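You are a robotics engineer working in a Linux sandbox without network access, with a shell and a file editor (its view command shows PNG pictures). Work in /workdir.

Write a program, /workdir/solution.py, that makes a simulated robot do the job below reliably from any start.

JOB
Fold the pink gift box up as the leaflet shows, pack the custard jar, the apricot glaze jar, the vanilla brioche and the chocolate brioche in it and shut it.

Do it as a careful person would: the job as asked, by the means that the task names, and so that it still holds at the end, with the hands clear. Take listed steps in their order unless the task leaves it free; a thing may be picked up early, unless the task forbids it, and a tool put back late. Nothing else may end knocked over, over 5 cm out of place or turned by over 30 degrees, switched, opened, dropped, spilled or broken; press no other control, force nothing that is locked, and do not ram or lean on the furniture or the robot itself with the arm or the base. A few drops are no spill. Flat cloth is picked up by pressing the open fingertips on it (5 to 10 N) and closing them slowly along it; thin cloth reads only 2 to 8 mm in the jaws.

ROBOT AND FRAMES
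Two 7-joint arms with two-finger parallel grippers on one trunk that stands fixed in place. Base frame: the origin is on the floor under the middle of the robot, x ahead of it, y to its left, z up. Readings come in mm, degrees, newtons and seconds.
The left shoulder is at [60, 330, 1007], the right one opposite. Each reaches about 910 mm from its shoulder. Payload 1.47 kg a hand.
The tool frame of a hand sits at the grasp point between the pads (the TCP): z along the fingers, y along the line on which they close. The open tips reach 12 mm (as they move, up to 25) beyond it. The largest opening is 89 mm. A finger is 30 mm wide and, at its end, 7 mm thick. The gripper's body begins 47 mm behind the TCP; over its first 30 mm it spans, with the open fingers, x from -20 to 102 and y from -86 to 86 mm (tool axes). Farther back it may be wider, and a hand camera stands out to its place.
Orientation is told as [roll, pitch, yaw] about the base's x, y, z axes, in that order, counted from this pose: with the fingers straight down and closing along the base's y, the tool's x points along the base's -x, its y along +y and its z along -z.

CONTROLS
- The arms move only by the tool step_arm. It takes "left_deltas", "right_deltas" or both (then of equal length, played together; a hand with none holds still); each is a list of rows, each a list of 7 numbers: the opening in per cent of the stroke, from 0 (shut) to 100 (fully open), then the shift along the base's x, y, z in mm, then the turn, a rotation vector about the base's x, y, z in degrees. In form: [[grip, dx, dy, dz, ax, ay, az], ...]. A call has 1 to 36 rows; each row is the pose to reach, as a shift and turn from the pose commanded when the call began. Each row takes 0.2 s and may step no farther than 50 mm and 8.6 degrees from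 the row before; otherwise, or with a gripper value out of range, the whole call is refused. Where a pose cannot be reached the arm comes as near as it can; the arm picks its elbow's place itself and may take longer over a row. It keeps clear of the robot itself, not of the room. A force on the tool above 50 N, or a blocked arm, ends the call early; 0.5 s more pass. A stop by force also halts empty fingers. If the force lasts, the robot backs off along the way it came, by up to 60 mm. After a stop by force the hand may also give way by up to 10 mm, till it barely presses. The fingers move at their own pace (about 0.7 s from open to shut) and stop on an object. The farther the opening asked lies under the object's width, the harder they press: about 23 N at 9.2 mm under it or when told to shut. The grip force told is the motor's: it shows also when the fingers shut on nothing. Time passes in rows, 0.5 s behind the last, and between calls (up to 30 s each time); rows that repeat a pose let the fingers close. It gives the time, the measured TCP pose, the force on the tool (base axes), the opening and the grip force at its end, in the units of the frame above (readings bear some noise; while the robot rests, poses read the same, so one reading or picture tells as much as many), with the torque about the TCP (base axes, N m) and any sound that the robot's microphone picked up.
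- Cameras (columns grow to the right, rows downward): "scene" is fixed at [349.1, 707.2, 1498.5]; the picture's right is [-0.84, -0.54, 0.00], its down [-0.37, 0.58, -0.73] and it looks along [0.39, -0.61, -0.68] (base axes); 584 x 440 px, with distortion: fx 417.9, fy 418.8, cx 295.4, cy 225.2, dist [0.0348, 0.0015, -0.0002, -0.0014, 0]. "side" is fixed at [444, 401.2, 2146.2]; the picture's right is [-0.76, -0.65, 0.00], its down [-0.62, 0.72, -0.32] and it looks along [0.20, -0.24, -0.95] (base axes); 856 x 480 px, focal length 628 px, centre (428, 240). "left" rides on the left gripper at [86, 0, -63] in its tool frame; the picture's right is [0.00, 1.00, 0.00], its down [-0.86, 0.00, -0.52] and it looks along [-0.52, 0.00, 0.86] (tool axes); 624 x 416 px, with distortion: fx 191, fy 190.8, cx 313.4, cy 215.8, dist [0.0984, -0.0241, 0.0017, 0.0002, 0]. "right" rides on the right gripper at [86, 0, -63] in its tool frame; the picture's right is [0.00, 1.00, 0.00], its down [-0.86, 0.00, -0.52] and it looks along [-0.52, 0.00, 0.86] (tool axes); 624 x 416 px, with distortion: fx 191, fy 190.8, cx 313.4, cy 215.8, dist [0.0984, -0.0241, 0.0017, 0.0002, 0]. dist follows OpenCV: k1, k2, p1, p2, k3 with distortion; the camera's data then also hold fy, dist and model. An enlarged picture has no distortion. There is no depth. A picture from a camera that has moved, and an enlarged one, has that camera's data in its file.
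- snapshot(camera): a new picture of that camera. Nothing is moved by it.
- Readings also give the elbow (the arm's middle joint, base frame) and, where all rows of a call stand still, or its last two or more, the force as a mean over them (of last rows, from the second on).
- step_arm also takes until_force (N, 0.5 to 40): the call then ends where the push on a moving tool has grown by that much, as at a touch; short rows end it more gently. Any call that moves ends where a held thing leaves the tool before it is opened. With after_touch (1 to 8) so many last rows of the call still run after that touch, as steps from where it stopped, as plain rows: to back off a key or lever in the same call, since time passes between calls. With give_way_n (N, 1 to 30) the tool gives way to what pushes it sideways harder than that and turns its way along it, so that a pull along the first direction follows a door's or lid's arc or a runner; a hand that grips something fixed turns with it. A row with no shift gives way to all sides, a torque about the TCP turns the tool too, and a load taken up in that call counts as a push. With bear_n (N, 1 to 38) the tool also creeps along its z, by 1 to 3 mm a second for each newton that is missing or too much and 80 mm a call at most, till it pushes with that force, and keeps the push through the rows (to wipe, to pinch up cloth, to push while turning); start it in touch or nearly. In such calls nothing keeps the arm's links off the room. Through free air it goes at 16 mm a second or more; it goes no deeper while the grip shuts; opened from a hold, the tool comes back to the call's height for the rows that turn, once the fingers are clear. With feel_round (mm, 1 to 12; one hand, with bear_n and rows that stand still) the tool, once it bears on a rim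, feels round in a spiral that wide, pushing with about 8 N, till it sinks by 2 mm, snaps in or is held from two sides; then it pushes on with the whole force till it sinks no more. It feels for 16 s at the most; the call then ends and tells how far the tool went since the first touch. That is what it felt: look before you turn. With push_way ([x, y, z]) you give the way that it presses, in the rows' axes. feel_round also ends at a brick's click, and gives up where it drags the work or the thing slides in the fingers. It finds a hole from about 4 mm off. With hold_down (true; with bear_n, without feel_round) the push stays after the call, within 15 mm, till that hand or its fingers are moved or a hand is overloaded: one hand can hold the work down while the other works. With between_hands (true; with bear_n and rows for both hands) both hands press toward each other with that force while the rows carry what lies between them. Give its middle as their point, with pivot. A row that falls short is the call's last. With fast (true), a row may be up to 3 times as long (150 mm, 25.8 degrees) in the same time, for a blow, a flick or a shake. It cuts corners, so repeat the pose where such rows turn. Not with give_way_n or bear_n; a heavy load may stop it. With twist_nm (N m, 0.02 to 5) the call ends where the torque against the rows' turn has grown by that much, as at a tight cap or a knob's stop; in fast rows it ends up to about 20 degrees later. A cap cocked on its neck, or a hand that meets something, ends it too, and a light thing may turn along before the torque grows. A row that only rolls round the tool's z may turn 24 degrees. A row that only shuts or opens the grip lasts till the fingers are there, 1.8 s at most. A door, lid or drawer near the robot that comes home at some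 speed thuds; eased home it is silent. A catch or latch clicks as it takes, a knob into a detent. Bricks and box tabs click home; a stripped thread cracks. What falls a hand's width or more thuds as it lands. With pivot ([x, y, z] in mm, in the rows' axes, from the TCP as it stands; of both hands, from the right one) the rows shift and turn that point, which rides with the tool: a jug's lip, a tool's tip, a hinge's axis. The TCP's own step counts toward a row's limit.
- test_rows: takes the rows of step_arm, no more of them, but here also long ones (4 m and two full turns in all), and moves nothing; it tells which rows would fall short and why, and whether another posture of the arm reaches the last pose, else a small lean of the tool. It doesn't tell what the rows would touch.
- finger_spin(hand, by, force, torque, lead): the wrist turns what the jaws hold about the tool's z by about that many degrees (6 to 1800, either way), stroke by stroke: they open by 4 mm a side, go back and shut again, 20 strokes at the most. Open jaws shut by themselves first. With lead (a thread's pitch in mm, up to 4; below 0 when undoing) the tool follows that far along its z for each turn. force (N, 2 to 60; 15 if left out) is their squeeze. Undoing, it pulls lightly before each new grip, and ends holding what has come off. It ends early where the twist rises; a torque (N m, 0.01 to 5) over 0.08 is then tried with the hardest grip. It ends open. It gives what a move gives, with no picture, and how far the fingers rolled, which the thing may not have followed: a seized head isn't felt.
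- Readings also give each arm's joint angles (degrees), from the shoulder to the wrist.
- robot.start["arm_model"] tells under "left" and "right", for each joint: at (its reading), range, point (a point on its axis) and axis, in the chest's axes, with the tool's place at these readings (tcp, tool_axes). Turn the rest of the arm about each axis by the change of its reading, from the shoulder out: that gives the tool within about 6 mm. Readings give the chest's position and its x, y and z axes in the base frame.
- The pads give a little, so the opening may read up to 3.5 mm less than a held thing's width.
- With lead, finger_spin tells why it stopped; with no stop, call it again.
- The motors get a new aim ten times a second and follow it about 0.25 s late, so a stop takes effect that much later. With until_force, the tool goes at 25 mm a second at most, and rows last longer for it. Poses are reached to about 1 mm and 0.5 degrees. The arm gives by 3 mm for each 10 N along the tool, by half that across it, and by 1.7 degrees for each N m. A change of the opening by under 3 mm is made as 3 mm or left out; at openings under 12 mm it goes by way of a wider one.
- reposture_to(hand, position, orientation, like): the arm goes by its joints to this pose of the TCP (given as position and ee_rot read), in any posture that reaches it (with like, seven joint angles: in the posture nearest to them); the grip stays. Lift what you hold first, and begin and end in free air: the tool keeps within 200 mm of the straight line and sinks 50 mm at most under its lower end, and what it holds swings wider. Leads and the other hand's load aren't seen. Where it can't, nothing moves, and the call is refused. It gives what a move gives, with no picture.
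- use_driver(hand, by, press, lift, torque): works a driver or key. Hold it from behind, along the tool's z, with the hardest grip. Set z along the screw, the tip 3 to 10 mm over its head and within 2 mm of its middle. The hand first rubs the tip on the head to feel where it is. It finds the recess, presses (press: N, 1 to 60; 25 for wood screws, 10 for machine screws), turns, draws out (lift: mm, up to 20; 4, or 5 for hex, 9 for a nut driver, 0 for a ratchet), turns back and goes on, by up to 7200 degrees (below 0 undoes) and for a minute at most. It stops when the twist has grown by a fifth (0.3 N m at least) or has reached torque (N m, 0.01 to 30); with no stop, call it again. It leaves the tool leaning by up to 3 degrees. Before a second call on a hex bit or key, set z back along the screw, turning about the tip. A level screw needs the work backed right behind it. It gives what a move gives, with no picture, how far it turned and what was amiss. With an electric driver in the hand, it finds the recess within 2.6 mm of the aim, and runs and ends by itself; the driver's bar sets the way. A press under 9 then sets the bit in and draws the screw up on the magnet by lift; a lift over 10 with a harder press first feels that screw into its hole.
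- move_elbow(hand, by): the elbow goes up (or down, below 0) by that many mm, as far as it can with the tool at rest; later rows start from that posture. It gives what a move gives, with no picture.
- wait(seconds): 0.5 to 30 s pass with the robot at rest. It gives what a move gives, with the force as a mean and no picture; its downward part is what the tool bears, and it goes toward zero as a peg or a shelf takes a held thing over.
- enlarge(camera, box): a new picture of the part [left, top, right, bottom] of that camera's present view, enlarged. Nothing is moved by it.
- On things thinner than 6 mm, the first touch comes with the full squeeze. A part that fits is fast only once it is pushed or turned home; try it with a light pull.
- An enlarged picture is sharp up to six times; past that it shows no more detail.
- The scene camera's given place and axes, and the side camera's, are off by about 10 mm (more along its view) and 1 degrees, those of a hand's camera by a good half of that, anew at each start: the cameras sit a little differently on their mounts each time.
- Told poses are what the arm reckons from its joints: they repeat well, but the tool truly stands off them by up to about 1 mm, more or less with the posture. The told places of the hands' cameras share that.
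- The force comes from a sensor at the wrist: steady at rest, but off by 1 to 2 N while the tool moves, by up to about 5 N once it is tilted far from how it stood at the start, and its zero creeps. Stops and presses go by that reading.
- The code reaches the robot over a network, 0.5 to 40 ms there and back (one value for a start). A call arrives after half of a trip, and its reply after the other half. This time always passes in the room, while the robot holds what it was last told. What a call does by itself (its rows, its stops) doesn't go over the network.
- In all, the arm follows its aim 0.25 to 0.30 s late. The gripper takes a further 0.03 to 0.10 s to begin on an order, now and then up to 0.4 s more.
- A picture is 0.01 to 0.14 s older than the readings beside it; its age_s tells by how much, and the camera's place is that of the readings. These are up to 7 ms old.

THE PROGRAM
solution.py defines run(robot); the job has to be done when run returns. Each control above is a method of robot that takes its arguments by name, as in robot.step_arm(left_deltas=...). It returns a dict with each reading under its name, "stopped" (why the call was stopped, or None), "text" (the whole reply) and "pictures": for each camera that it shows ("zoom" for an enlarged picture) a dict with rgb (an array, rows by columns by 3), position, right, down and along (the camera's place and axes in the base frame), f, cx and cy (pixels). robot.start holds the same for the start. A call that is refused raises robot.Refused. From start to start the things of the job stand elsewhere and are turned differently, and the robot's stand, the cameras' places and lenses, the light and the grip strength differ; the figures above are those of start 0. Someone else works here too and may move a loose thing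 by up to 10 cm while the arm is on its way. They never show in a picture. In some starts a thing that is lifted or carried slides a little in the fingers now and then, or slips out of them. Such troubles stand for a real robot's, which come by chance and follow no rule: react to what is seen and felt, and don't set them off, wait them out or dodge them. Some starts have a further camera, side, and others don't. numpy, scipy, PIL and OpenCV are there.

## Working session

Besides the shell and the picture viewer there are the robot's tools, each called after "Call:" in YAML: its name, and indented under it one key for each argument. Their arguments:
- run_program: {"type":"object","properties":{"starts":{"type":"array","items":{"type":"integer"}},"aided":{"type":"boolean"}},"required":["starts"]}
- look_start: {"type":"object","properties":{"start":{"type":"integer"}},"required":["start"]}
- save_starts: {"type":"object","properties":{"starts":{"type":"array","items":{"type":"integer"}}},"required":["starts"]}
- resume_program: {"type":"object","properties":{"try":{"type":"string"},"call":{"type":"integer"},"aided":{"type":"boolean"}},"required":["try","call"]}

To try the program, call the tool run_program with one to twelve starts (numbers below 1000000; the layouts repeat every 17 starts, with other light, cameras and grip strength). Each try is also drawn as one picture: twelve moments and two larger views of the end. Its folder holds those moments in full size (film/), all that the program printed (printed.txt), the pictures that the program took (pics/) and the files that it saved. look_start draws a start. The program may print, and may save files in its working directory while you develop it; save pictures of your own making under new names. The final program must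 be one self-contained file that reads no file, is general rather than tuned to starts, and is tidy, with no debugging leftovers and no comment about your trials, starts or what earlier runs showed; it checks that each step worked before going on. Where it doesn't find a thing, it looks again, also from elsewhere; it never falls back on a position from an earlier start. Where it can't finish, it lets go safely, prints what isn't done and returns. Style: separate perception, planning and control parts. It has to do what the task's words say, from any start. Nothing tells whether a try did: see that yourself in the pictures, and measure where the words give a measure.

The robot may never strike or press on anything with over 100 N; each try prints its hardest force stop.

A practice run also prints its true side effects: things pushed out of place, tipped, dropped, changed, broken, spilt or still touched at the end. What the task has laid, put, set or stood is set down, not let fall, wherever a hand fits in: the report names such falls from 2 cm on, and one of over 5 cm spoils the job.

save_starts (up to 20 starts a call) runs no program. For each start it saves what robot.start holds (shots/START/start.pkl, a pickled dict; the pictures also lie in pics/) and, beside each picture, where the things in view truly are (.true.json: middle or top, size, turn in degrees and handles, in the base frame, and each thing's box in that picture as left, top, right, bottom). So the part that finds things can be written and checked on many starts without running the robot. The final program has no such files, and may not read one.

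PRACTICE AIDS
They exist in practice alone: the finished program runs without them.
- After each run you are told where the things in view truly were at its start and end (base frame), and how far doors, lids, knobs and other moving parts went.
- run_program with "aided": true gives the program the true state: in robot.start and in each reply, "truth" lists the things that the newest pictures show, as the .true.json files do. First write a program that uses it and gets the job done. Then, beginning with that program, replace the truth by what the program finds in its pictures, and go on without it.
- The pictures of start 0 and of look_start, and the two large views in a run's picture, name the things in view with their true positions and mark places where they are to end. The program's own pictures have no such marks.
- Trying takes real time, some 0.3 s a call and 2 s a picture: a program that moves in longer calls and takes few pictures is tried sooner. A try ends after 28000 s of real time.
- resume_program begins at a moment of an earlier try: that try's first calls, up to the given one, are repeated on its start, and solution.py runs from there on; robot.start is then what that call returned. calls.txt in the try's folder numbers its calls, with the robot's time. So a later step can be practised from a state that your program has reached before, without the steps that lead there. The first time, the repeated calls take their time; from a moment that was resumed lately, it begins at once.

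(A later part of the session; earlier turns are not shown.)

```bash
cd /workdir; cat src/steps.py; cat src/e044.py
```

```text
EDGE=460
def look(g,say,hands=[],at=(60,0,30),mm=300):
    g.zoom("scene",W(g.frame(),at),mm); g.report(say,hands)
def drag(g,target,yaw=0):
    fr=g.frame(); to=(np.array([target[0],target[1],740.0]),rot([0,0,1],yaw))
    P=lambda f,z:hand(f,[0,140,z],[0,0,-1],[0,-1,0],85)
    g.go(left=[P(fr,120),P(fr,15)]); g.go(left=P(fr,-3),mm=4,say="press")
    g.go(left=P(to,-3),mm=10,deg=3,say="drag"); g.go(left=P(to,15)); g.go(left=P(to,15)); g.go(left=P(to,150))
    look(g,"dragged")
TIP=np.array([(sx*x,sy*y,z) for x,y,z in ((12,6,0),(16,6,-4),(8,11,-5),(16,6,-25),(8,11,-25)) for sx in (1,-1) for sy in (1,-1)],float)
def against(fr,point,n,z,x):
    "closed fingertips touching the plane through point from its -n side"
    R=axes(z,x); n=unit(n); P=TIP@R.T; d=P@n
    k=np.exp((d-d.max())/3)*(TIP[:,2]>-6); c=k@P/k.sum()
    return hand(fr,np.asarray(point,float)-c-n*(d.max()-c@n),z,x)
def lidpush(fr,a,elev,az,v,r):
    "fingertip behind the lid at polar angle a"
    e=np.array([cos(a),0,sin(a)]); n=np.array([-sin(a),0,cos(a)])
    back=np.array([cos(elev)*sin(az),cos(elev)*cos(az),sin(elev)])
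    return against(fr,np.array([64,v,1.5])+e*r-n*1.5,n,-back,[0,-1,1])
def holder(fr,u,v,z,az=0,l=52,cam=1):
    d=np.array([cos(az),sin(az),0]); return hand(fr,[u,v,z+6*sin(l)],lean(d,l),np.cross(UP,d)*cam)
KB=[(20,22,-8,112,135),(40,22,0,116,133),(60,22,10,120,133),(90,30,18,120,135),(105,50,38,116,135),(118,70,60,85,110),(128,82,80,65,62),(140,90,80,60,58),(175,90,80,60,58)]
def keyB(fr,a): return lidpush(fr,*[np.interp(a,[k[0] for k in KB],[k[i] for k in KB]) for i in range(5)])
def back_wall(g):
    fr=g.frame(); ue=EDGE-fr[0][0]; lev=ue+116
    S=lambda a,dz=0:hand(fr,[ue-lev*cos(a)-3*sin(a)-6,-35,3*cos(a)-lev*sin(a)+dz],[0,0,-1],[0,1,0])
    L=keyB(fr,20); out=fr[1]@np.array([0,65,0.0])
    g.go(left=[L.shifted(out+[0,0,100]),L.shifted(out)],right=[S(0,100),S(0,12)])
    joints(g)
    g.go(right=[S(0),S(13,-1),S(26,-1.5)],mm=3); look(g,"seesaw",["right"])
    g.go(left=L,mm=15,say="under")
    g.go(right=[S(13),S(0,10)],mm=4); g.go(right=S(0,90)); look(g,"rests")
    fr=g.frame()
    H=lambda z:holder(fr,-28,-5,z,az=25)
    g.go(right=[H(90),H(30)]); g.go(right=H(-8),mm=5); look(g,"hold",["right"]); joints(g)
    arc=lambda a,b:[keyB(fr,x) for x in np.linspace(a,b,int(abs(b-a)/4)+2)]
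    for a,b in ((20,70),(70,120),(120,145),(145,168),(168,140),(140,115),(115,95),(95,75)):
        g.go(left=arc(a,b),mm=15); look(g,f"a{b}",["left"])
    joints(g)
    g.go(left=[g.cmd["left"].shifted([0,80,20]),g.cmd["left"].shifted([-50,150,150])],right=[H(15),H(80).shifted([-40,-60,60])]); look(g,"done")
def joints(g):
    print("    ",*[(h[0],[round(a) for a in g.r[h+"_joint angles"]],round(g.r[h+"_elbow"][2])) for h in HANDS])
def home(g,hands=HANDS,reset=True):
    P={h:Pose([400,380*(1 if h=="left" else -1),1080],axes([0,0,-1],[1,0,0]),0) for h in hands}
    g.go(mm=45,**P)
    for h in hands if reset else []:
        g.note(g.robot.reposture_to(hand=h,position=P[h].p.tolist(),orientation=[0,0,180],like=[-8,-20,0,120,0,80,0])); g.cmd[h]=P[h]
def sidehold(fr,u,v,z,s=1,l=48,az=10):
    "closed fingers on the base, leaning in from side s, camera toward the lid"
    return against(fr,[u,v*s,z],[0,0,-1],lean([sin(az),-s*cos(az)],l),[1,0,0])
def keyF(fr,a,v=40,az=35,l=55):
    r=np.interp(a,[0,45],[52,55]); e=np.array([-cos(a),0,sin(a)]); n=np.array([sin(a),0,cos(a)])
    return against(fr,np.array([-64,v,1.5])+e*r-n*1.5,n,lean([cos(az),sin(az)],l),np.cross(lean([cos(az),sin(az)],l),[0,1,0]))
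def front_wall(g,top=146):
    fr=g.frame(); H=lambda u,z:sidehold(fr,u,88,z)
    arc=lambda a,b:[keyF(fr,x) for x in np.linspace(a,b,int(abs(b-a)/4)+2)]
    S=keyF(fr,-10); out=fr[1]@np.array([-45,0,0.0])
    g.go(left=[H(0,150).shifted([-30,60,0]),H(0,15)],right=[S.shifted(out+[0,0,150]),S.shifted(out)]); joints(g)
    g.go(left=H(0,-5),right=S,mm=8); look(g,"hold",["left"])
    g.go(right=arc(-10,110),mm=15); look(g,"a110",["right"])
    g.go(right=arc(110,50),mm=15); look(g,"a50",["right"])
    if 1:
        g.go(right=arc(50,110),mm=15); g.note(g.robot.wait(seconds=30)); look(g,"held30",["right"])
        g.go(right=arc(110,50),mm=15); look(g,"a50",["right"])
        g.go(right=(arc(50,110)+arc(110,50))*3,mm=15); look(g,"cycled",["right"])
    g.go(left=[H(0,12),H(35,12)]); g.go(left=H(35,-5),mm=5)
    for a,b in ((50,135),(135,top),(top,65)):
        g.go(right=arc(a,b),mm=15); look(g,f"a{b}",["right"])
    g.go(left=[H(35,15),H(20,60).shifted([0,60,60])],right=[g.cmd["right"].shifted([-30,-30,40]),g.cmd["right"].shifted([-30,-60,150])]); look(g,"done")
def earpush(fr,w,s,b,z,x,A=85,h=36,r=44):
    nw=np.array([-w*sin(A),0,cos(A)]); V=np.array([0,s,0.0])
    e=V*cos(b)+nw*sin(b); n=-V*sin(b)+nw*cos(b)
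    return against(fr,np.array([w*(64+h*cos(A)),s*100,1.5+h*sin(A)])+r*e-1.5*n,n,z,x)
def attitude(s,l,az,roll):
    "leaning in from side s by l, turned toward the lid by az; roll 0 = camera on top, 90 = camera toward the lid"
    d=np.array([sin(az),-s*cos(az),0]); z=lean(d,l); return z,rot(z,-s*roll)@axes(z,d)[:,0]
def midhold(fr,s,z,u=0,v=35):
    return against(fr,[u,s*v,z],[0,0,-1],*attitude(s,15,0,180))
NAME={1:"left",-1:"right"}
def shift_box(g,s,x,y):
    h=NAME[s]; fr=g.frame(); d=np.array([x,y,740.0])-fr[0]
    g.go(**{h:[midhold(fr,s,160,v=0),midhold(fr,s,12,v=0)]}); g.go(**{h:midhold(fr,s,-1,v=0)},mm=5)
    g.go(**{h:g.cmd[h].shifted(d)},mm=10); g.go(**{h:g.cmd[h].shifted([0,0,14])},mm=10); look(g,"shifted")
def ears(g,s,top=142,hold=10):
    h,o=NAME[s],NAME[-s]; fr=g.frame()
    if g.cmd[o].p[2]>850: g.go(**{o:midhold(fr,-s,160)})
    g.go(**{o:midhold(fr,-s,12)}); g.go(**{o:midhold(fr,-s,-4)},mm=5)
    for w,att,b0 in ((1,(55,0,90),-38),(-1,(40,-15,0),-20)):
        K=lambda b:earpush(fr,w,s,b,*attitude(s,*att)); arc=lambda a,b:[K(x) for x in np.linspace(a,b,int(abs(b-a)/8)+2)]
        out=fr[1]@np.array([0,s*50,0.0])
        g.go(**{h:[K(b0).shifted(out+[0,0,80]),K(b0).shifted(out),K(b0)]})
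        for a,b in ((b0,45),(45,100),(100,top)): g.go(**{h:arc(a,b)},mm=12); look(g,f"ear{b}",[h],at=(0,s*100,40),mm=130)
        g.note(g.robot.wait(seconds=hold))
        g.go(**{h:arc(top,60)+[K(60).shifted(out+[0,0,40])]},mm=12); look(g,"back",[h],at=(0,s*100,40),mm=130)
    joints(g)
def sidepose(fr,s,point,m,t,w,fwd=28,u=-5):
    "inner fingertip against the card at point=(q,z), whose outward normal is m; tool tilted outward by t"
    back=np.array([-sin(fwd),s*cos(fwd)*sin(t),cos(fwd)*cos(t)]); y=np.array([0,s*cos(t),-sin(t)]); R=axes(-back,[1,0,0])
    F=np.array([(sx*x,yy,z) for x,yy,z in ((12,0,-1),(16,0,-4),(12,-6,0),(16,-6,-4),(8,-11,-5)) for sx in (1,-1)],float)
    P=F[:,:1]*R[:,0]+F[:,1:2]*y+F[:,2:]*R[:,2]; n=-np.array([0,s*m[0],m[1]]); d=P@n
    k=np.exp((d-d.max())/3); c=k@P/k.sum(); c[0]=0
    return hand(fr,np.array([u,s*(103+point[0]),point[1]])-c-n*(d.max()-c@n)+y*w/2,-back,[1,0,0],w)
def keyLift(fr,s,a):
    r=np.interp(a,[0,90],[112,122]); m=(sin(a),-cos(a)); u=np.interp(a,[55,92],[-58,-5])
    drop=np.interp(a,[0,35],[14,0])
    return sidepose(fr,s,(r*cos(a)+(1.5+drop)*m[0],1.5+r*sin(a)+(1.5+drop)*m[1]),m,np.interp(a,[0,60],[52,62]),0,u=u)
ROLL=[(0,62,0,45),(15,62,35,45),(30,60,58,45),(60,42,60,45),(90,20,55,45),(120,7,48,45),(150,0,31,42),(170,0,17,38),(180,0,10,38)]
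def keyRoll(fr,s,p):
    t,w,r=[np.interp(p,[k[0] for k in ROLL],[k[i] for k in ROLL]) for i in (1,2,3)]
    m=(cos(p),sin(p)); pt=(-7*sin(p/2)-r*sin(p)+1.5*m[0],73+7*cos(p/2)+r*cos(p)+1.5*m[1])
    return sidepose(fr,s,pt,m,t,w)
def side_wall(g,s):
    h,o=NAME[s],NAME[-s]; fr=g.frame(); L=lambda say:look(g,say,[h],at=(0,s*110,50),mm=120)
    g.go(**{o:midhold(fr,-s,12,v=30)}); g.go(**{o:midhold(fr,-s,-6,v=30)},mm=5)
    S=keyLift(fr,s,-5); out=fr[1]@np.array([-45,0,0.0])
    g.go(**{h:[S.shifted(out+[0,0,120]),S.shifted(out)]}); g.go(**{h:S},mm=15); joints(g)
    for a,b in ((-5,40),(40,90)): g.go(**{h:[keyLift(fr,s,x) for x in np.arange(a,b+1,5)]},mm=15); L(f"lift{b}")
    for a,b in ((0,60),(60,90),(90,120),(120,150),(150,170),(170,180)): g.go(**{h:[keyRoll(fr,s,x) for x in np.arange(a,b+1,5)]},mm=8); L(f"roll{b}")
    g.go(**{h:[g.cmd[h].opened(6)]*3}); L("squeeze")
    g.go(**{h:[g.cmd[h].opened(30)]*3}); L("open"); joints(g)
    g.go(**{h:g.cmd[h].shifted([-40,0,90])}); L("up")
def pinchF(fr,s,A,w,v=45,h=38,l=35,dz=0):
    e=np.array([-cos(A),0,sin(A)]); V=np.array([0,s,0.0]); back=e*cos(l)+V*sin(l)
    q=hand(fr,np.array([-64,s*v,1.5+dz])+e*h,-back,e*sin(l)-V*cos(l),0); return q.opened(w)
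def grab_front(g,s,A):
    h=NAME[s]; fr=g.frame(); P=pinchF(fr,s,A,45)
    g.go(**{h:[P.shifted([0,0,110]),pinchF(fr,s,A,45,h=95),P]}); g.go(**{h:[P.opened(0)]*4}); look(g,"pinched",[h],at=(0,0,40),mm=170)
    g.go(**{h:[pinchF(fr,s,a,0) for a in np.linspace(A,92,6)]},mm=8); look(g,"upright",[h],at=(0,0,40),mm=170)
    return fr
def keyLift(fr,s,a):
    r=np.interp(a,[10,90],[125,120]); m=(sin(a),-cos(a))
    return sidepose(fr,s,(r*cos(a)+1.5*m[0],1.5+r*sin(a)+1.5*m[1]),m,np.interp(a,[10,60],[60,62]),0,fwd=np.interp(a,[10,80],[10,28]))
def side_wall(g,s,fr):
    h,o=NAME[s],NAME[-s]; L=lambda say:look(g,say,[h],at=(0,s*110,50),mm=120)
    H=pinchF(fr,-s,92,0); T=H.turned(fr[1][:,0],8*s,W(fr,[0,-s*103,0]))
    S=keyLift(fr,s,10); out=fr[1]@np.array([0,s*45,0.0])
    g.go(**{h:[S.shifted(out+[0,0,120]),S.shifted(out)]}); g.go(**{o:T},deg=3); L("tilted")
    g.go(**{h:S},mm=15); g.go(**{o:[H,pinchF(fr,-s,92,0,dz=-4)]},deg=3); joints(g); L("under")
    for a,b in ((10,50),(50,90)): g.go(**{h:[keyLift(fr,s,x) for x in np.arange(a,b+1,5)]},mm=15); L(f"lift{b}")
    for a,b in ((0,60),(60,90),(90,120),(120,150),(150,170),(170,180)):
        g.go(**{h:[keyRoll(fr,s,x) for x in np.arange(a,b+1,5)]},mm=8); L(f"roll{b}")
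        if np.linalg.norm(g.force(h))>20: break
    g.go(**{h:[g.cmd[h].opened(6)]*3}); L("squeeze")
    g.go(**{h:[g.cmd[h].opened(30)]*3}); L("open"); joints(g)
    g.go(**{h:g.cmd[h].shifted([-40,0,90])}); L("up")
def fold_ears(g,s,fr,A,top=142,hold=5):
    h=NAME[s]
    for w,att,b0 in ((1,(55,0,90),-40),(-1,(55,15,90),-20)):
        K=lambda b:earpush(fr,w,s,b,*attitude(s,*att),A=A[w]); arc=lambda a,b:[K(x) for x in np.linspace(a,b,int(abs(b-a)/8)+2)]
        out=fr[1]@np.array([0,s*50,0.0])
        g.go(**{h:[K(b0).shifted(out+[0,0,80]),K(b0).shifted(out),K(b0)]})
        for a,b in ((b0,70),(70,top)): g.go(**{h:arc(a,b)},mm=12); look(g,f"ear{b}",[h],at=(0,s*100,40),mm=130)
        g.note(g.robot.wait(seconds=hold))
        g.go(**{h:arc(top,60)+[K(60).shifted(out+[0,0,40])]},mm=12); look(g,"back",[h],at=(0,s*100,40),mm=130)
def earpinch(fr,s,u,z,w,l=32): return hand(fr,[u,s*100,z],lean([1,0],l),[1,0,0],0).opened(w)
def grab_ears(g,s,fr):
    h=NAME[s]; L=lambda say:look(g,say,[h],at=(0,s*100,40),mm=130)
    g.go(**{h:[earpinch(fr,s,-40,130,45),earpinch(fr,s,11,44,45)]}); g.go(**{h:[g.cmd[h].opened(0)]*4}); L("ears pinched")
    g.go(**{h:earpinch(fr,s,8,34,0)},mm=3); L("half")
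    g.go(**{h:earpinch(fr,s,5,24,0)},mm=3); L("slid")
def keyLift(fr,s,a):
    r=np.interp(a,[10,90],[127,120]); m=(sin(a),-cos(a))
    return sidepose(fr,s,(r*cos(a)+1.5*m[0],1.5+r*sin(a)+1.5*m[1]),m,np.interp(a,[10,50],[53,62]),0,fwd=np.interp(a,[10,80],[10,30]))
def side_wall(g,s,fr,press=0):
    h,o=NAME[s],NAME[-s]; L=lambda say:look(g,say,[h],at=(0,s*110,50),mm=120)
    H=g.cmd[o]; T=H.turned(fr[1][:,0],10*s,W(fr,[0,-s*103,0])).shifted([0,0,3])
    S=keyLift(fr,s,10); out=fr[1]@np.array([0,s*45,0.0])
    g.go(**{h:[S.shifted(out+[0,0,120]),S.shifted(out)]}); g.go(**{o:T},deg=3); L("tilted")
    g.go(**{h:S},mm=15); g.go(**{o:[H,H.shifted([0,0,-press])]},deg=3); joints(g); L("under")
    g.go(**{h:[keyLift(fr,s,x) for x in np.arange(10,91,5)]},mm=15)
    for a,b in ((0,90),(90,150),(150,170),(170,180)):
        g.go(**{h:[keyRoll(fr,s,x) for x in np.arange(a,b+1,5)]},mm=8); L(f"roll{b}")
        if np.linalg.norm(g.force(h))>20: break
    g.go(**{h:[g.cmd[h].opened(4)]*3}); L("squeeze")
    g.go(**{h:[g.cmd[h].opened(30)]*3}); L("open"); joints(g)
    g.go(**{h:g.cmd[h].shifted([-40,0,90])}); L("up")
def peek(g,*names):
    got={}; ab=lambda n: "".join(w[0] for w in n.split()).upper() if n!="lid" else n
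    for cam in ("right","left","side","scene"):
        try: g.note(g.robot.snapshot(camera=cam))
        except Exception: continue
        got.update({ab(n):g.truth[n]["now"] for n in g.fresh if "now" in g.truth[n]})
        if all(n in got for n in names): break
    return " ".join(f"{n}={got.get(n)}" for n in names)
ROLL=[(0,62,0,45,0),(15,62,35,45,0),(30,60,58,45,0),(60,42,60,45,0),(90,20,55,45,0),(120,7,48,45,0),(145,0,36,45,0),(160,0,25,45,3),(170,0,17,45,7),(180,0,9,45,11)]
def keyRoll(fr,s,p):
    t,w,r,dz=[np.interp(p,[k[0] for k in ROLL],[k[i] for k in ROLL]) for i in (1,2,3,4)]
    m=(cos(p),sin(p)); pt=(-7*sin(p/2)-r*sin(p)+1.5*m[0],73+7*cos(p/2)+r*cos(p)+1.5*m[1]+dz)
    return sidepose(fr,s,pt,m,t,w)
ROLL=[(0,62,0,45,0),(15,62,35,45,0),(30,60,58,45,0),(60,42,60,45,0),(90,20,55,45,0),(120,0,50,47,0),(145,-15,44,48,0),(160,-15,33.5,48,0),(170,-15,26,48,3),(180,-15,18,48,6)]
def seat(g,s,fr):
    h=NAME[s]; P=lambda z:against(fr,[0,s*97.5,z],[0,0,-1],lean([1,0],28),[1,0,0])
    g.go(**{h:[P(110),P(80)]}); g.go(**{h:P(50)},mm=2,opts=dict(until_force=25)); look(g,"seat",[h],at=(0,s*100,50),mm=120); print(tipof(g,h,fr))
    g.go(**{h:P(110)})
def side_wall(g,s,fr):
    h,o=NAME[s],NAME[-s]; L=lambda say:look(g,say,[h],at=(0,s*110,50),mm=120)
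    H=g.cmd[o]; T=H.turned(fr[1][:,0],10*s,W(fr,[0,-s*103,0])).shifted([0,0,3])
    S=keyLift(fr,s,10); out=fr[1]@np.array([0,s*45,0.0])
    g.go(**{h:[S.shifted(out+[0,0,120]),S.shifted(out)]}); g.go(**{o:T},deg=3); L("tilted")
    g.go(**{h:S},mm=15); g.go(**{o:H},deg=3); joints(g)
    g.go(**{h:[keyLift(fr,s,x) for x in np.arange(10,91,5)]},mm=15); L("lifted")
    for a,b in ((0,90),(90,160),(160,180)):
        g.go(**{h:[keyRoll(fr,s,x) for x in np.arange(a,b+1,5)]},mm=8); L(f"roll{b}")
    g.go(**{h:[g.cmd[h].opened(4)]*3}); L("squeeze")
    g.go(**{h:g.cmd[h].shifted([0,0,-7])},mm=2); L("down")
    g.go(**{h:[g.cmd[h].opened(40)]*3}); joints(g)
    g.go(**{h:g.cmd[h].shifted([-40,0,90])}); L("up")
def grasp(p,az,l,w,z=27):
    "pads' centre 8 mm behind the tips on the item's axis, z above its foot p"
    d=np.array([cos(az),sin(az),0]); R=axes(lean(d,l),d)
    return Pose(np.array(p,float)+[0,0,z]-R[:,2]*(tip_len(50)-10),R,w)
def lidframes(lid,tf=0,wing=0,s=1):
    def turn(T,h,d,a):
        Q=rot(np.cross([d[0],d[1],0],[0,0,1]),a); H=np.array([h[0],h[1],1.5]); return T[0]@Q,T[0]@(H-Q@H)+T[1]
    L=turn(turn((np.eye(3),np.zeros(3)),(64,0),(1,0),89.5),(134,0),(1,0),lid)
    return L,turn(L,(258,0),(1,0),tf),turn(L,(0,92*s),(0,s),wing)
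def panel_pinch(fr,T,uv,back,cam,w):
    q=hand(fr,T[0]@np.array([*uv,1.5])+T[1],-T[0]@np.array([*back,0]),T[0]@np.array([*cam,0]),0); return q.opened(w)
def tuckpinch(fr,lid,tf,w,lam=55,out=0,r=36,v=58):
    return panel_pinch(fr,lidframes(lid,tf)[1],(258+r+out*cos(lam),-v-out*sin(lam)),(cos(lam),-sin(lam)),(sin(lam),cos(lam)),w)
def wingpinch(fr,s,lid,wing,w,lam=38,out=0,a=76,d=34):
    return panel_pinch(fr,lidframes(lid,0,wing,s)[2],(134+a+out*sin(lam),s*(92+d+out*cos(lam))),(sin(lam),s*cos(lam)),(cos(lam),-s*sin(lam)),w)
def tuckpinch(fr,lid,tf,w,lam=55,out=0,r=36,v=58,s=-1):
    return panel_pinch(fr,lidframes(lid,tf)[1],(258+r+out*cos(lam),s*(v+out*sin(lam))),(cos(lam),s*sin(lam)),(-sin(lam),s*cos(lam)),w)
def pack(g,fr,items):
    for n,uv,l in (("custard jar",(33,40),40),("apricot glaze jar",(33,-40),40),("vanilla brioche",(-22,40),25),("chocolate brioche",(-22,-40),25)):
        p=[*items[n],752]; G=lambda w:grasp(p,5,l,w); D=45 if "jar" in n else 54
        P=lambda z,w,u=None,v=None:grasp(W(fr,[uv[0] if u is None else u,uv[1] if v is None else v,3+z]),0,l,w)
        g.go(right=[P(110,75,-40,-230),G(75).shifted([0,0,100]),G(75).shifted([0,0,50])]); g.go(right=G(75),mm=15)
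        w=30 if D==45 else 45
        g.go(right=[G(w)]*4); g.go(right=G(w).shifted([0,0,10]),mm=5)
        g.go(right=[G(w).shifted([0,0,75]),P(90,w,-25,-230),P(90,w,-25),P(78,w,uv[0]-12 if D==45 else uv[0]),P(50,w),P(8,w)],mm=30)
        g.go(right=P(-4,w),mm=2,opts=dict(until_force=2)); g.report("set",["right"]); print(np.round(g.cmd["right"].p-P(0,w).p,1))
        g.go(right=[g.cmd["right"].opened(D+9)]*3); g.go(right=[P(50,D+9).shifted([-10,0,0]),P(100,D+9,-40)])
    g.note(g.robot.snapshot(camera="right")); print([(t["centre"],t["tilt"]) for n,t in g.truth.items() if n in items])
def wallhold(g,s,fr):
    h=NAME[s]; P=lambda u,z,w:earpinch(fr,s,u,z,w).shifted(fr[1]@[0,-0.5*s,0])
    g.go(**{h:[P(-45,130,30),P(-10,50,30)]}); g.go(**{h:[P(-10,50,0)]*4}); g.go(**{h:P(-10,47,0)})
def wallfree(g,s,fr):
    h=NAME[s]; g.go(**{h:[g.cmd[h].opened(30)]*3}); g.go(**{h:earpinch(fr,s,-55,130,30)})
def wingpush(fr,s,lid,b,a=82,d=46,att=(55,0,90)):
    R,t=lidframes(lid,0,b,s)[2]
    return against(fr,R@np.array([134+a,s*(92+d),0])+t,R[:,2],*attitude(s,*att))
def wingpinch(fr,s,lid,wing,w,lam=45,out=0,a=78,d=42,cam=1):
    return panel_pinch(fr,lidframes(lid,0,wing,s)[2],(134+a+out*sin(lam),s*(92+d+out*cos(lam))),(sin(lam),s*cos(lam)),(cam*cos(lam),-cam*s*sin(lam)),w)
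def crease_tuck(g,fr,top=142,hold=15):
    L=lambda say,h="right":look(g,say,[h],at=(40,0,130),mm=170)
    T=lambda tf,w=0,out=0,lid=None:tuckpinch(fr,np.interp(tf,[60,140],[-8,-25]) if lid is None else lid,tf,w,50,out)
    g.go(right=[T(0,50,90),T(0,50)]); g.go(right=[T(0)]*4)
    g.go(right=[T(x) for x in np.linspace(0,top,24)],mm=10); L("tf")
    g.note(g.robot.wait(seconds=hold))
    g.go(right=[T(x,lid=np.interp(x,[80,top],[-10,-25])) for x in np.linspace(top,80,10)]); g.go(right=[T(80,30,lid=-10)]*3); g.go(right=T(80,30,90,lid=-10))
def both(f): return {NAME[s]:f(s) for s in (1,-1)}
def lidpress(fr,lid,a=95,v=30,dz=0):
    R,t=lidframes(lid)[0]
    return against(fr,R@np.array([134+a,v,dz])+t,R[:,2],*attitude(1,35,0,90))
def tuckpush(fr,lid,tf,r=38,v=-30,az=40,l=58):
    R,t=lidframes(lid,tf)[1]; z=lean([cos(az),sin(az)],l)
    return against(fr,R@np.array([258+r,v,0])+t,R[:,2],z,np.cross(z,[0,1,0]))
PAD=np.array([(sx*x,y,z) for x,y,z in ((12,0,-1),(16,0,-4),(12,6,0),(16,6,-4),(16,0,-25)) for sx in (1,-1)],float)
def corner(fr,s,lid,b=98,w=50,a=80,gap=0,out=0,lam=25,follow=0.4):
    "one finger behind the lid, the other on the wing"
    L=lidframes(lid)[0]; Q=lidframes(-8+follow*(lid+8))[0][0]
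    back=Q@np.array([cos(lam),s*sin(lam),0]); R=axes(-back,Q@np.array([-sin(lam),s*cos(lam),-1.0]))
    k=np.sign(R[1,1]*s)
    P1=(PAD+[0,w/2,0])*[1,-k,1]@R.T; P2=(PAD+[0,w/2,0])*[1,k,1]@R.T
    A,N=L[0][:,0],L[0][:,2]; H=L[0]@np.array([134,0,1.5])+L[1]
    c1=P1[np.argmax(P1@N)]; c2=P2[np.argmin(P2[:,1]*s)]
    d=(c2-c1)@N-1.5-gap
    tip=H+A*a+N*d+np.array([0,s*(93.5+d/np.tan(np.radians(b))+out),0])-c2
    return hand(fr,tip,R[:,2],R[:,0],w)
def corner(fr,s,lid,w=50,gap=0,out=0,lam=25,follow=0.4):
    "one finger behind the lid, the other on the wing"
    L=lidframes(lid)[0]; Q=lidframes(-8+follow*(lid+8))[0][0]
    back=Q@np.array([cos(lam),s*sin(lam),0]); R=axes(-back,Q@np.array([-sin(lam),s*cos(lam),-1.0]))
    P1=(PAD+[0,w/2,0])*[1,-np.sign(R[1,1]*s),1]@R.T
    A,N=L[0][:,0],L[0][:,2]; H=L[0]@np.array([134,0,1.5])+L[1]
    tip=H+A*np.interp(lid,[0,55],[104,84])-N*(1.5+gap)+np.array([0,s*(56.5+out),0])-P1[np.argmax(P1[:8]@N)]
    return hand(fr,tip,R[:,2],R[:,0],w)
def lidpress(fr,lid,a=108,v=-25,dz=0):
    R,t=lidframes(lid)[0]
    return against(fr,R@np.array([134+a,v,dz])+t,R[:,2],*attitude(-1,35,30,90))
def run(robot):
    g = Rig(robot); g.cams={"scene":g.note(robot.snapshot(camera="scene"))["pictures"]["scene"]}
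    fr=(np.array([540,110,740.0]),np.eye(3))
    L=lambda say:(look(g,say,HANDS,at=(20,0,110),mm=170),print("   ",peek(g,"LLW","RLW","lid")))
    P=lambda s,b,w=0,out=0,lid=-9:wingpinch(fr,s,lid,b,w,58,out)
    for s in (1,-1): g.cmd[NAME[s]]=P(s,0)
    g.go(**both(lambda s:[P(s,0,lid=x).shifted([0,0,-1.5]) for x in np.linspace(-9,30,8)]),mm=10); L("bent")
    g.go(**both(lambda s:[P(s,0,lid=x) for x in np.linspace(30,3,6)]+[P(s,x,lid=3) for x in np.linspace(0,78,12)]+[P(s,x,lid=np.interp(x,[40,78],[11,3])) for x in np.linspace(78,40,8)]),mm=10); joints(g)
    g.go(**both(lambda s:[P(s,40,25,lid=11)]*3)); g.go(**both(lambda s:P(s,40,25,70,lid=11))); L("free")
    K=lambda s,lid,**k:corner(fr,s,lid,**k)
    g.go(**both(lambda s:[K(s,10,gap=6,out=80).shifted([0,0,50]),K(s,10,gap=6,out=80)]))
    g.go(**both(lambda s:K(s,10,gap=6)),mm=6); L("in")
    g.go(**both(lambda s:[K(s,x) for x in np.linspace(10,52,10)]),mm=8); L("lid52")
    g.go(**both(lambda s:[K(s,52,out=8),K(s,52,out=8,w=65),K(s,52,out=8,w=80)]),mm=4); L("opened")
    g.go(right=[K(-1,52,out=12,w=80,gap=25),K(-1,52,out=110,w=80,gap=25),tuckpush(fr,52,60).shifted([-40,-90,30]),tuckpush(fr,52,60).shifted([-20,0,0])]); joints(g)
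    g.go(right=[tuckpush(fr,52,x,r=33) for x in np.linspace(60,119,8)],mm=8); L("tucked"); joints(g)
    g.go(left=[K(1,x,out=8,w=80) for x in np.linspace(52,69,5)],right=[tuckpush(fr,x,119,r=np.interp(x,[52,69],[33,23])) for x in np.linspace(52,69,5)],mm=5); L("entered")
    g.go(right=g.cmd["right"].shifted([-40,-20,20]),mm=10); L("off")
    if g.truth["lid"]["now"]<55: return
    g.go(right=[g.cmd["right"].shifted([0,0,50]),lidpress(fr,55),lidpress(fr,70)],mm=15)
    g.go(right=lidpress(fr,74),mm=3); g.go(left=[K(1,69,out=8,w=80,gap=30),K(1,69,out=100,w=80,gap=60)])
    g.go(right=[lidpress(fr,x) for x in np.linspace(74,85,5)],mm=4); L("85")
    g.go(right=lidpress(fr,90,dz=12),mm=2,opts=dict(until_force=15)); L("home")
    g.go(right=g.cmd["right"].shifted([0,0,90]),mm=5); home(g); L("free"); g.note(robot.wait(seconds=20)); L("later")
```

```bash
cd /workdir; ls runs | tr '\n' ' '; ls runs/037*; ls /tmp/e*.py | tr '\n' ' '; echo; for n in 019 020 021 024 025 026; do d=$(ls -d runs/${n}_*); ls $d/*.py 2>/dev/null; done; cat /tmp/h.py
```

```text
002_start0 003_start0 004_start0 005_start0 006_start0 007_start0 008_start0 009_start0 010_start0 011_start0 012_start0 013_start0 014_start0 015_start0 016_start0 017_start0 018_start0 019_start0 020_start0 021_start0 022_start0 023_start0 024_start0 025_start0 026_start0 027_start0 028_start0 029_start0 030_start0 031_start0 032_start0 033_start0 034_start0 035_start0 036_start0 037_start0 038_start0 039_start0 040_start0 041_start0 042_start0 043_start0 044_start0 calls.txt
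film
film.png
pics
printed.txt
solution.py
/tmp/e.py /tmp/e1.py /tmp/e2.py /tmp/e3.py /tmp/e4.py /tmp/e5.py /tmp/e6.py /tmp/e7.py 
runs/019_start0/solution.py
runs/020_start0/solution.py
runs/021_start0/solution.py
runs/024_start0/solution.py
runs/025_start0/solution.py
runs/026_start0/solution.py
from geo import *
exec(open('steps.py').read())
A=dict(FW=90,BW=89.5,**{s+n:90 for s in 'LR' for n in ('FE','BE','OW','WT','IW')})
def arm(h,poses,x,y,q):
    out=[]
    for p in poses:
        q,e=ik(h,place(p,x,y),q,200); pts=fk(h,q)[2]
        out.append(f"{np.round(q).astype(int)} e{e:.0f} zmin{pts[3:,2].min()-740:.0f}")
    return out
def path(h,p0,p1,n=12):
    a,b=swing_spin(h,p0),swing_spin(h,p1); return [Pose(p0.p+t*(p1.p-p0.p),from_swing_spin(a+t*(b-a)),0) for t in np.linspace(0,1,n)]
def fromhome(h,p):
    q=np.array([-8,-20,0,120,0,80,0.]); P=Pose([400,380*(1 if h=='left' else -1),1080],axes([0,0,-1],[1,0,0]),0)
    for x in path(h,P,p): q,e=ik(h,x,q,200)
    return q
```

View /workdir/shots/0/pics/000_left.png

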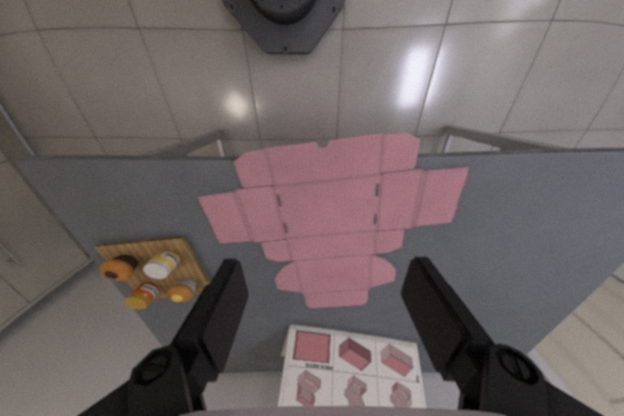

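View /workdir/shots/0/pics/000_scene.png

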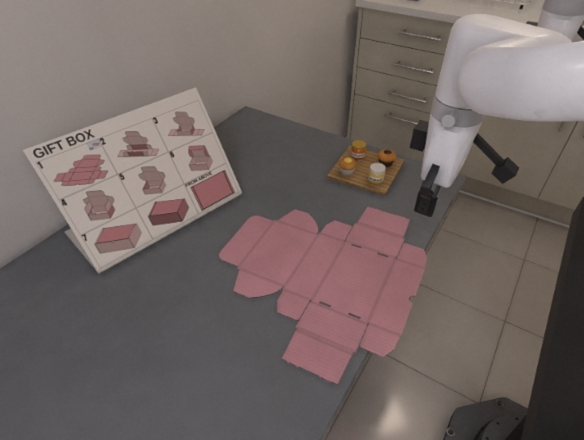

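```bash
cd /workdir; for n in 019 020 021 022 024 025 026 ; do echo "=== $n"; sed -n '/^def run/,$p' runs/${n}_start0/solution.py; head -3 runs/${n}_start0/calls.txt | cut -c1-150; done
```

```text
=== 019
def run(robot):
    g = Rig(robot); home(g); joints(g)
    drag(g,(EDGE+68,195))
    back_wall(g); home(g); look(g,"end")
1 4.6 s step_arm
2 6.1 s step_arm
3 6.9 s reposture_to
=== 020
def run(robot):
    g = Rig(robot); g.cams={"scene":g.note(robot.snapshot(camera="scene"))["pictures"]["scene"]}
    front_wall(g); home(g); look(g,"end")
1 4.6 s step_arm
2 6.1 s step_arm
3 6.9 s reposture_to
=== 021
def run(robot):
    g = Rig(robot); g.cams={"scene":g.note(robot.snapshot(camera="scene"))["pictures"]["scene"]}
    fr=g.frame(); H=lambda u,z:sidehold(fr,u,88,z)
    arc=lambda a,b:[keyF(fr,x) for x in np.linspace(a,b,int(abs(b-a)/4)+2)]
    g.go(left=[H(35,60),H(35,12)],right=arc(55,60)); g.go(left=H(35,-5),mm=5)
    for t in (0,1,1,2):
        g.go(right=arc(60,142),mm=15); look(g,"in",["right"])
        for i in range(t): g.note(robot.wait(seconds=30)); g.report("held",[])
        g.go(right=arc(142,62),mm=15); look(g,"out",["right"])
    g.note(robot.wait(seconds=30)); look(g,"later")
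    g.go(left=[H(35,15),H(20,60).shifted([0,60,60])],right=[g.cmd["right"].shifted([-30,-30,40]),g.cmd["right"].shifted([-30,-60,150])]); home(g); look(g,"done")
1 4.6 s step_arm
2 6.1 s step_arm
3 6.9 s reposture_to
=== 022
def run(robot):
    g = Rig(robot); g.cams={"scene":g.note(robot.snapshot(camera="scene"))["pictures"]["scene"]}
    fr=g.frame(); to=(np.array([EDGE+36,185,740.0]),np.eye(3))
    P=lambda f,z:hand(f,[0,215,z],[0,0,-1],[0,1,0],85)
    g.go(left=[P(fr,120),P(fr,15)]); g.go(left=P(fr,-3),mm=4)
    for i in range(3): g.go(left=P(to,-3),mm=10,deg=3)
    for i in range(2): g.go(left=P(to,15))
    g.go(left=P(to,120)); g.go(left=P(to,120).opened(0)); look(g,"dragged")
    ears(g,1)
1 4.6 s step_arm
2 6.1 s step_arm
3 6.9 s reposture_to
=== 024
def run(robot):
    g = Rig(robot); g.cams={"scene":g.note(robot.snapshot(camera="scene"))["pictures"]["scene"]}
    g.go(right=g.cmd["right"].shifted([0,0,110]),left=g.cmd["left"].shifted([-30,80,80])); look(g,"go")
    grab_front(g,-1,68); joints(g)
    to=(np.array([540,190,740.0]),np.eye(3))
    g.go(right=pinchF(to,-1,92,0),mm=10,deg=2); look(g,"moved",["right"])
    side_wall(g,1,to)
1 4.6 s step_arm
2 6.1 s step_arm
3 6.9 s reposture_to
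=== 025
def run(robot):
    g = Rig(robot); g.cams={"scene":g.note(robot.snapshot(camera="scene"))["pictures"]["scene"]}
    home(g); look(g,"go")
    grab_front(g,1,68); joints(g)
    to=(np.array([540,190,740.0]),np.eye(3))
    g.go(left=pinchF(to,1,91,0),mm=10,deg=2); g.go(left=pinchF(to,1,91,0,dz=-5),mm=10,deg=2); look(g,"moved",["left"])
    fold_ears(g,-1,to,{1:78,-1:91}); joints(g)
    grab_ears(g,-1,to); joints(g)
    g.go(left=[g.cmd["left"].opened(40)]*3); g.go(left=pinchF(to,1,91,40,h=130)); look(g,"let go")
    side_wall(g,1,to)
1 4.6 s step_arm
2 6.1 s step_arm
3 6.9 s reposture_to
=== 026
def run(robot):
    g = Rig(robot); g.cams={"scene":g.note(robot.snapshot(camera="scene"))["pictures"]["scene"]}
    to=(np.array([540,190,740.0]),np.eye(3)); g.cmd["left"]=pinchF(to,1,91,0,dz=-5)
    g.go(left=[g.cmd["left"].opened(40)]*3); g.go(left=pinchF(to,1,91,40,h=130)); look(g,"let go")
    fr=g.frame(); L=lambda say:look(g,say,["left"],at=(0,0,40),mm=170)
    def T(z,w):
        return hand(fr,[0,103,z],lean([0,-1],0),[0,1,0],w)
    g.go(left=[T(150,88),T(85,88)]); joints(g)
    g.go(left=T(68,88),mm=3); L("press")
    for z,w in ((67,76),(66,64),(64,54)):
        g.go(left=[T(z,w)]*2); L(f"w{w}")
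    g.go(right=[earpinch(fr,-1,-40,130,45),earpinch(fr,-1,7,28,45)]); g.go(right=[g.cmd["right"].opened(0)]*4); L("pinched")
    g.go(left=T(90,54)); g.go(left=T(150,54)); g.go(right=g.cmd["right"].shifted([0,0,-3])); L("left up")
    side_wall(g,1,fr)
1 4.6 s step_arm
2 6.1 s step_arm
3 6.9 s reposture_to
```

```bash
cd /workdir; for n in 032 034 035 036 037 039 040; do echo "=== $n"; sed -n '/^def run/,$p' runs/${n}_start0/solution.py; done; cat runs/019_start0/printed.txt | cut -c1-200 | head -50
```

```text
=== 032
def run(robot):
    g = Rig(robot); g.cams={"scene":g.note(robot.snapshot(camera="scene"))["pictures"]["scene"]}
    fr=(np.array([544,191.5,740.0]),np.eye(3))
    def L(say): print(say,peek(g,'FW','BW'),g.force('left'),g.meas('left').w,tipof(g,"left",fr))
    def T(z,w,u=-1): return hand(fr,[u,103,z],lean([0,-1],0),[0,1,0],w)
    g.cmd["left"]=T(61,68); g.cmd["right"].w=25
    for z,w,u in ((61,56,-3),(61,62,-3)):
        g.go(left=[T(z,w,u)]*2)
    L("stop"); z0=g.meas("left").p[2]
    for dz in (0,1.0,2.0):
        c=g.cmd["left"]; g.go(left=c.shifted([0,0,z0+dz-c.p[2]]),mm=1); L(f"dz{dz}")
        if g.truth["front wall"]["now"]<89.7: break
    g.go(right=[g.cmd["right"].opened(0)]*4)
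    g.go(left=T(90,62,-3)); g.go(left=T(150,66)); g.go(right=g.cmd["right"].shifted([0,0,-3])); L("left up")
    side_wall(g,1,fr)
=== 034
def run(robot):
    g = Rig(robot); g.cams={"scene":g.note(robot.snapshot(camera="scene"))["pictures"]["scene"]}
    fr=(np.array([544,191.5,740.0]),np.eye(3)); s=1; h="left"
    g.cmd["left"]=keyRoll(fr,1,90); g.cmd["right"].w=0
    L=lambda say:look(g,say,[h],at=(0,s*110,50),mm=120)
    for a,b in ((90,145),(145,160),(160,170),(170,180)):
        g.go(**{h:[keyRoll(fr,s,x) for x in np.arange(a,b+1,5)]},mm=8); L(f"roll{b}")
    g.go(**{h:[g.cmd[h].opened(4)]*3}); L("squeeze")
    for i in range(1):
        r=g.go(left=g.cmd["left"].shifted([0,0,-7]),mm=2); L(f"down{i}")
    g.go(**{h:[g.cmd[h].opened(30)]*3}); L("open")
    g.go(**{h:g.cmd[h].shifted([-40,0,90])}); L("up")
    g.go(right=[g.cmd["right"].opened(30)]*3); g.go(right=g.cmd["right"].shifted([-50,0,100])); look(g,"free",at=(0,0,40),mm=150); print(peek(g,"FW","BW","LOW","LWT","LIW"))
=== 035
def run(robot):
    g = Rig(robot); g.cams={"scene":g.note(robot.snapshot(camera="scene"))["pictures"]["scene"]}
    fr=(np.array([544,191,740.0]),np.eye(3))
    seat(g,1,fr)
    P=lambda u,z,w:earpinch(fr,1,u,z,w).shifted([0,-0.5,0])
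    g.go(left=[P(-30,110,40),P(0,42,40)]); g.go(left=[P(0,42,0)]*4); g.go(left=P(0,39,0)); look(g,"held",["left"])
    side_wall(g,-1,fr); seat(g,-1,fr)
    g.go(left=[g.cmd["left"].opened(40)]*3); g.go(left=P(-40,120,40)); home(g); look(g,"free",at=(0,0,80),mm=200); print(peek(g,"FW","BW","ROW","RWT","RIW","lid"))
=== 036
def run(robot):
    g = Rig(robot); g.cams={"scene":g.note(robot.snapshot(camera="scene"))["pictures"]["scene"]}
    fr=(np.array([546,191,740.0]),np.eye(3))
    g.go(left=g.cmd["left"].shifted([-30,60,60])); home(g)
    P=pinchF(fr,1,90,45)
    g.go(left=[P.shifted([0,0,110]),pinchF(fr,1,90,45,h=95),P]); g.go(left=[P.opened(0)]*4); g.go(left=pinchF(fr,1,90,0,dz=-3)); look(g,"held",["left"])
    side_wall(g,-1,fr); seat(g,-1,fr)
    g.go(left=[g.cmd["left"].opened(40)]*3); g.go(left=pinchF(fr,1,90,40,h=130)); home(g); look(g,"free",at=(0,0,80),mm=200); print(peek(g,"FW","BW","ROW","RWT","RIW","lid"))
=== 037
def run(robot):
    g = Rig(robot); g.cams={"scene":g.note(robot.snapshot(camera="scene"))["pictures"]["scene"]}
    fr=(np.array([546,191,740.0]),np.eye(3))
    g.go(left=g.cmd["left"].shifted([-30,60,60])); home(g)
    P=pinchF(fr,1,90,45)
    g.go(left=[P.shifted([0,0,110]),pinchF(fr,1,90,45,h=95),P]); g.go(left=[P.opened(0)]*4)
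    fr=(np.array([540,110,740.0]),np.eye(3))
    g.go(left=pinchF(fr,1,90,0,dz=1),mm=15)
    g.go(left=pinchF(fr,1,90,0,dz=-3)); look(g,"held",["left"])
    side_wall(g,-1,fr); seat(g,-1,fr)
    g.go(left=[g.cmd["left"].opened(40)]*3); g.go(left=pinchF(fr,1,90,40,h=130)); home(g); look(g,"free",at=(0,0,80),mm=200); print(peek(g,"FW","BW","ROW","RWT","RIW","lid"))
=== 039
def run(robot):
    g = Rig(robot); g.cams={"scene":g.note(robot.snapshot(camera="scene"))["pictures"]["scene"]}
    fr=(np.array([541,111,740.0]),np.eye(3))
    pack(g,fr,{"custard jar":(673,-223),"apricot glaze jar":(771,-304),"vanilla brioche":(762,-215),"chocolate brioche":(681,-313)})
    home(g); L=lambda say,h="right":look(g,say,[h],at=(40,0,130),mm=170)
    wallhold(g,1,fr); L("held","left")
    T=lambda tf,w=0,out=0,lid=None:tuckpinch(fr,np.interp(tf,[60,140],[-8,-25]) if lid is None else lid,tf,w,50,out)
    g.go(right=[T(0,50,90),T(0,50)]); g.go(right=[T(0)]*4); L("pinched")
    for a,b in ((0,45),(45,90),(90,120),(120,142)): g.go(right=[T(x) for x in np.linspace(a,b,8)],mm=10); L(f"tf{b}")
    g.note(robot.wait(seconds=15)); joints(g)
    g.go(right=[T(x,lid=np.interp(x,[80,142],[-10,-25])) for x in np.linspace(142,80,10)]); g.go(right=[T(80,30,lid=-10)]*3); g.go(right=T(80,30,90,lid=-10)); L("creased")
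    home(g,["right"])
    K=lambda b:wingpush(fr,-1,-10,b); out=np.array([0,-60,0.0])
    g.go(right=[K(-25).shifted(out+[0,0,60]),K(-25).shifted(out),K(-25)])
    for a,b in ((-25,45),(45,100),(100,125),(125,140),(140,155),(155,60)): g.go(right=[K(x) for x in np.linspace(a,b,8)],mm=10); L(f"w{b}"); print(peek(g,"RLW","lid"))
    g.go(right=K(60).shifted(out)); L("free")
=== 040
def run(robot):
    g = Rig(robot); g.cams={"scene":g.note(robot.snapshot(camera="scene"))["pictures"]["scene"]}
    fr=(np.array([540,110,740.0]),np.eye(3)); g.cmd["left"].w=0
    L=lambda say:(look(g,say,HANDS,at=(20,0,110),mm=170),print("   ",peek(g,"LLW","RLW","lid","TF"),g.r["left_ft_torque"],g.r["right_ft_torque"]))
    crease_tuck(g,fr); wallfree(g,1,fr); home(g)
    P=lambda s,b,w=0,out=0,lid=-9:wingpinch(fr,s,lid,b,w,58,out)
    g.go(**both(lambda s:[P(s,0,40,90),P(s,0,40)])); g.go(**both(lambda s:[P(s,0)]*4)); L("pinched")
    for a,b in ((0,40),(40,80)): g.go(**both(lambda s:[P(s,x) for x in np.linspace(a,b,8)]),mm=10); L(f"w{b}")
    joints(g)
    g.go(**both(lambda s:[P(s,x) for x in np.linspace(80,42,8)]),mm=10); g.go(**both(lambda s:[P(s,42,25)]*3)); g.go(**both(lambda s:P(s,42,25,70))); L("free")
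    fr=g.frame()
    K=lambda s,lid,b:wingpush(fr,s,lid,b,90,38)
    g.go(**both(lambda s:[K(s,-8,30).shifted([0,s*70,30]),K(s,-8,30).shifted([0,s*25,0]),K(s,-8,30)]))
    g.go(**both(lambda s:[K(s,-8,x) for x in np.linspace(30,100,10)]),mm=8); L("in")
    for a,b in ((-8,15),(15,35),(35,55)): g.go(**both(lambda s:[K(s,x,100) for x in np.linspace(a,b,6)]),mm=8); L(f"lid{b}")
    g.go(**both(lambda s:K(s,55,100).shifted([0,s*40,5])),mm=8); L("let go")
     ('l', [-7, -26, -1, 123, -1, 83, -8], 1293) ('r', [-7, -26, -1, 124, -1, 82, -8], 1293)
press #7 lF(-2.1,0.6,9.5) e(1.0,-0.4,5.0) w87.1 g4.8 rF(-0.2,-0.2,0.0) | 562,131,742 y-84 t0 
   ! stopped in row 7 (left hand): the held thing left the tool; the commanded pose is now the measured one
drag #8 lF(0.6,0.2,1.9) w85.8 g0.6 rF(-0.0,-0.2,-0.1) | 544,178,742 y-88 t0 
dragged #12 lF(-0.0,-0.2,-0.1) rF(-0.0,-0.1,0.0) | 544,178,742 y-88 t0 
     ('l', [-29, 78, 14, 46, 51, 84, -128], 1020) ('r', [32, 40, 24, 96, -20, 48, -27], 1202)
seesaw #15 lF(-0.1,0.2,-0.3) rF(-1.0,-0.7,2.9) e(0.3,0.3,1.5) | 537,178,773 y-88 t21 FW=-5
under #16 lF(-0.3,0.3,-0.3) e(-0.7,0.6,-1.4) rF(-1.0,-0.7,3.0) | 537,178,773 y-88 t21 FW=-5
rests #19 lF(-0.3,0.5,-0.5) rF(-0.2,-0.4,-0.3) | 542,178,759 y-87 t9 LLW=2 RFE=2
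hold #22 lF(-0.8,0.3,-2.6) rF(-3.1,-4.2,16.3) e(3.1,0.9,12.5) | 544,178,744 y-88 t2 BW=10 FW=2 LLW=16 lid=3
     ('l', [-25, 71, 14, 60, 55, 76, -132], 1057) ('r', [52, 41, -2, 102, -129, 21, 56], 1193)
a70 #24 lF(1.2,0.9,-2.1) rF(-2.2,-3.4,15.6) | 544,178,743 y-88 t1 BW=62 LLW=19 lid=7
a120 #26 lF(1.3,-0.1,0.3) rF(-1.6,-2.6,14.9) | 544,178,741 y-88 t0 BW=120 LLW=8 lid=5
a145 #28 lF(4.5,2.1,7.0) e(3.7,1.6,4.7) rF(-1.7,-3.0,15.0) | 544,178,741 y-88 t0 BW=140 LBE=-10 LLW=8
a168 #30 lF(5.4,3.8,24.4) e(9.6,1.5,17.3) rF(-1.8,-2.9,14.6) | 544,178,741 y-88 t0 BW=150 LBE=-35 LLW=8 lid=-20
a140 #32 lF(0.3,0.7,1.3) rF(-1.6,-2.7,15.0) | 544,178,741 y-88 t0 BW=142 LBE=-22 LLW=8 lid=-8
a115 #34 lF(0.7,0.1,0.0) rF(-2.3,-3.6,15.8) | 544,178,741 y-88 t0 BW=119 LBE=-21 LLW=8 lid=-6
a95 #36 lF(0.0,0.0,-0.2) rF(-1.5,-2.5,15.0) | 544,178,741 y-88 t0 BW=98 LBE=-21 LLW=8 lid=-6
a75 #38 lF(-0.1,0.4,-0.2) e(-0.8,0.1,-1.3) rF(-1.9,-2.9,15.3) | 544,178,741 y-88 t0 BW=78 LBE=-21 LLW=8 lid=-6
     ('l', [-26, 56, 12, 65, 44, 96, -117], 1129) ('r', [52, 41, -2, 102, -129, 21, 57], 1192)
done #40 lF(-0.3,0.6,-0.4) rF(0.2,0.1,-0.1) | 543,177,741 y-88 t0 BW=78 lid=-6 RBE=-21
end #44 lF(0.0,0.0,0.0) rF(-0.1,0.0,0.0) | 543,177,741 y-88 t0 BW=78 LBE=-21 LLW=8 lid=-6
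```

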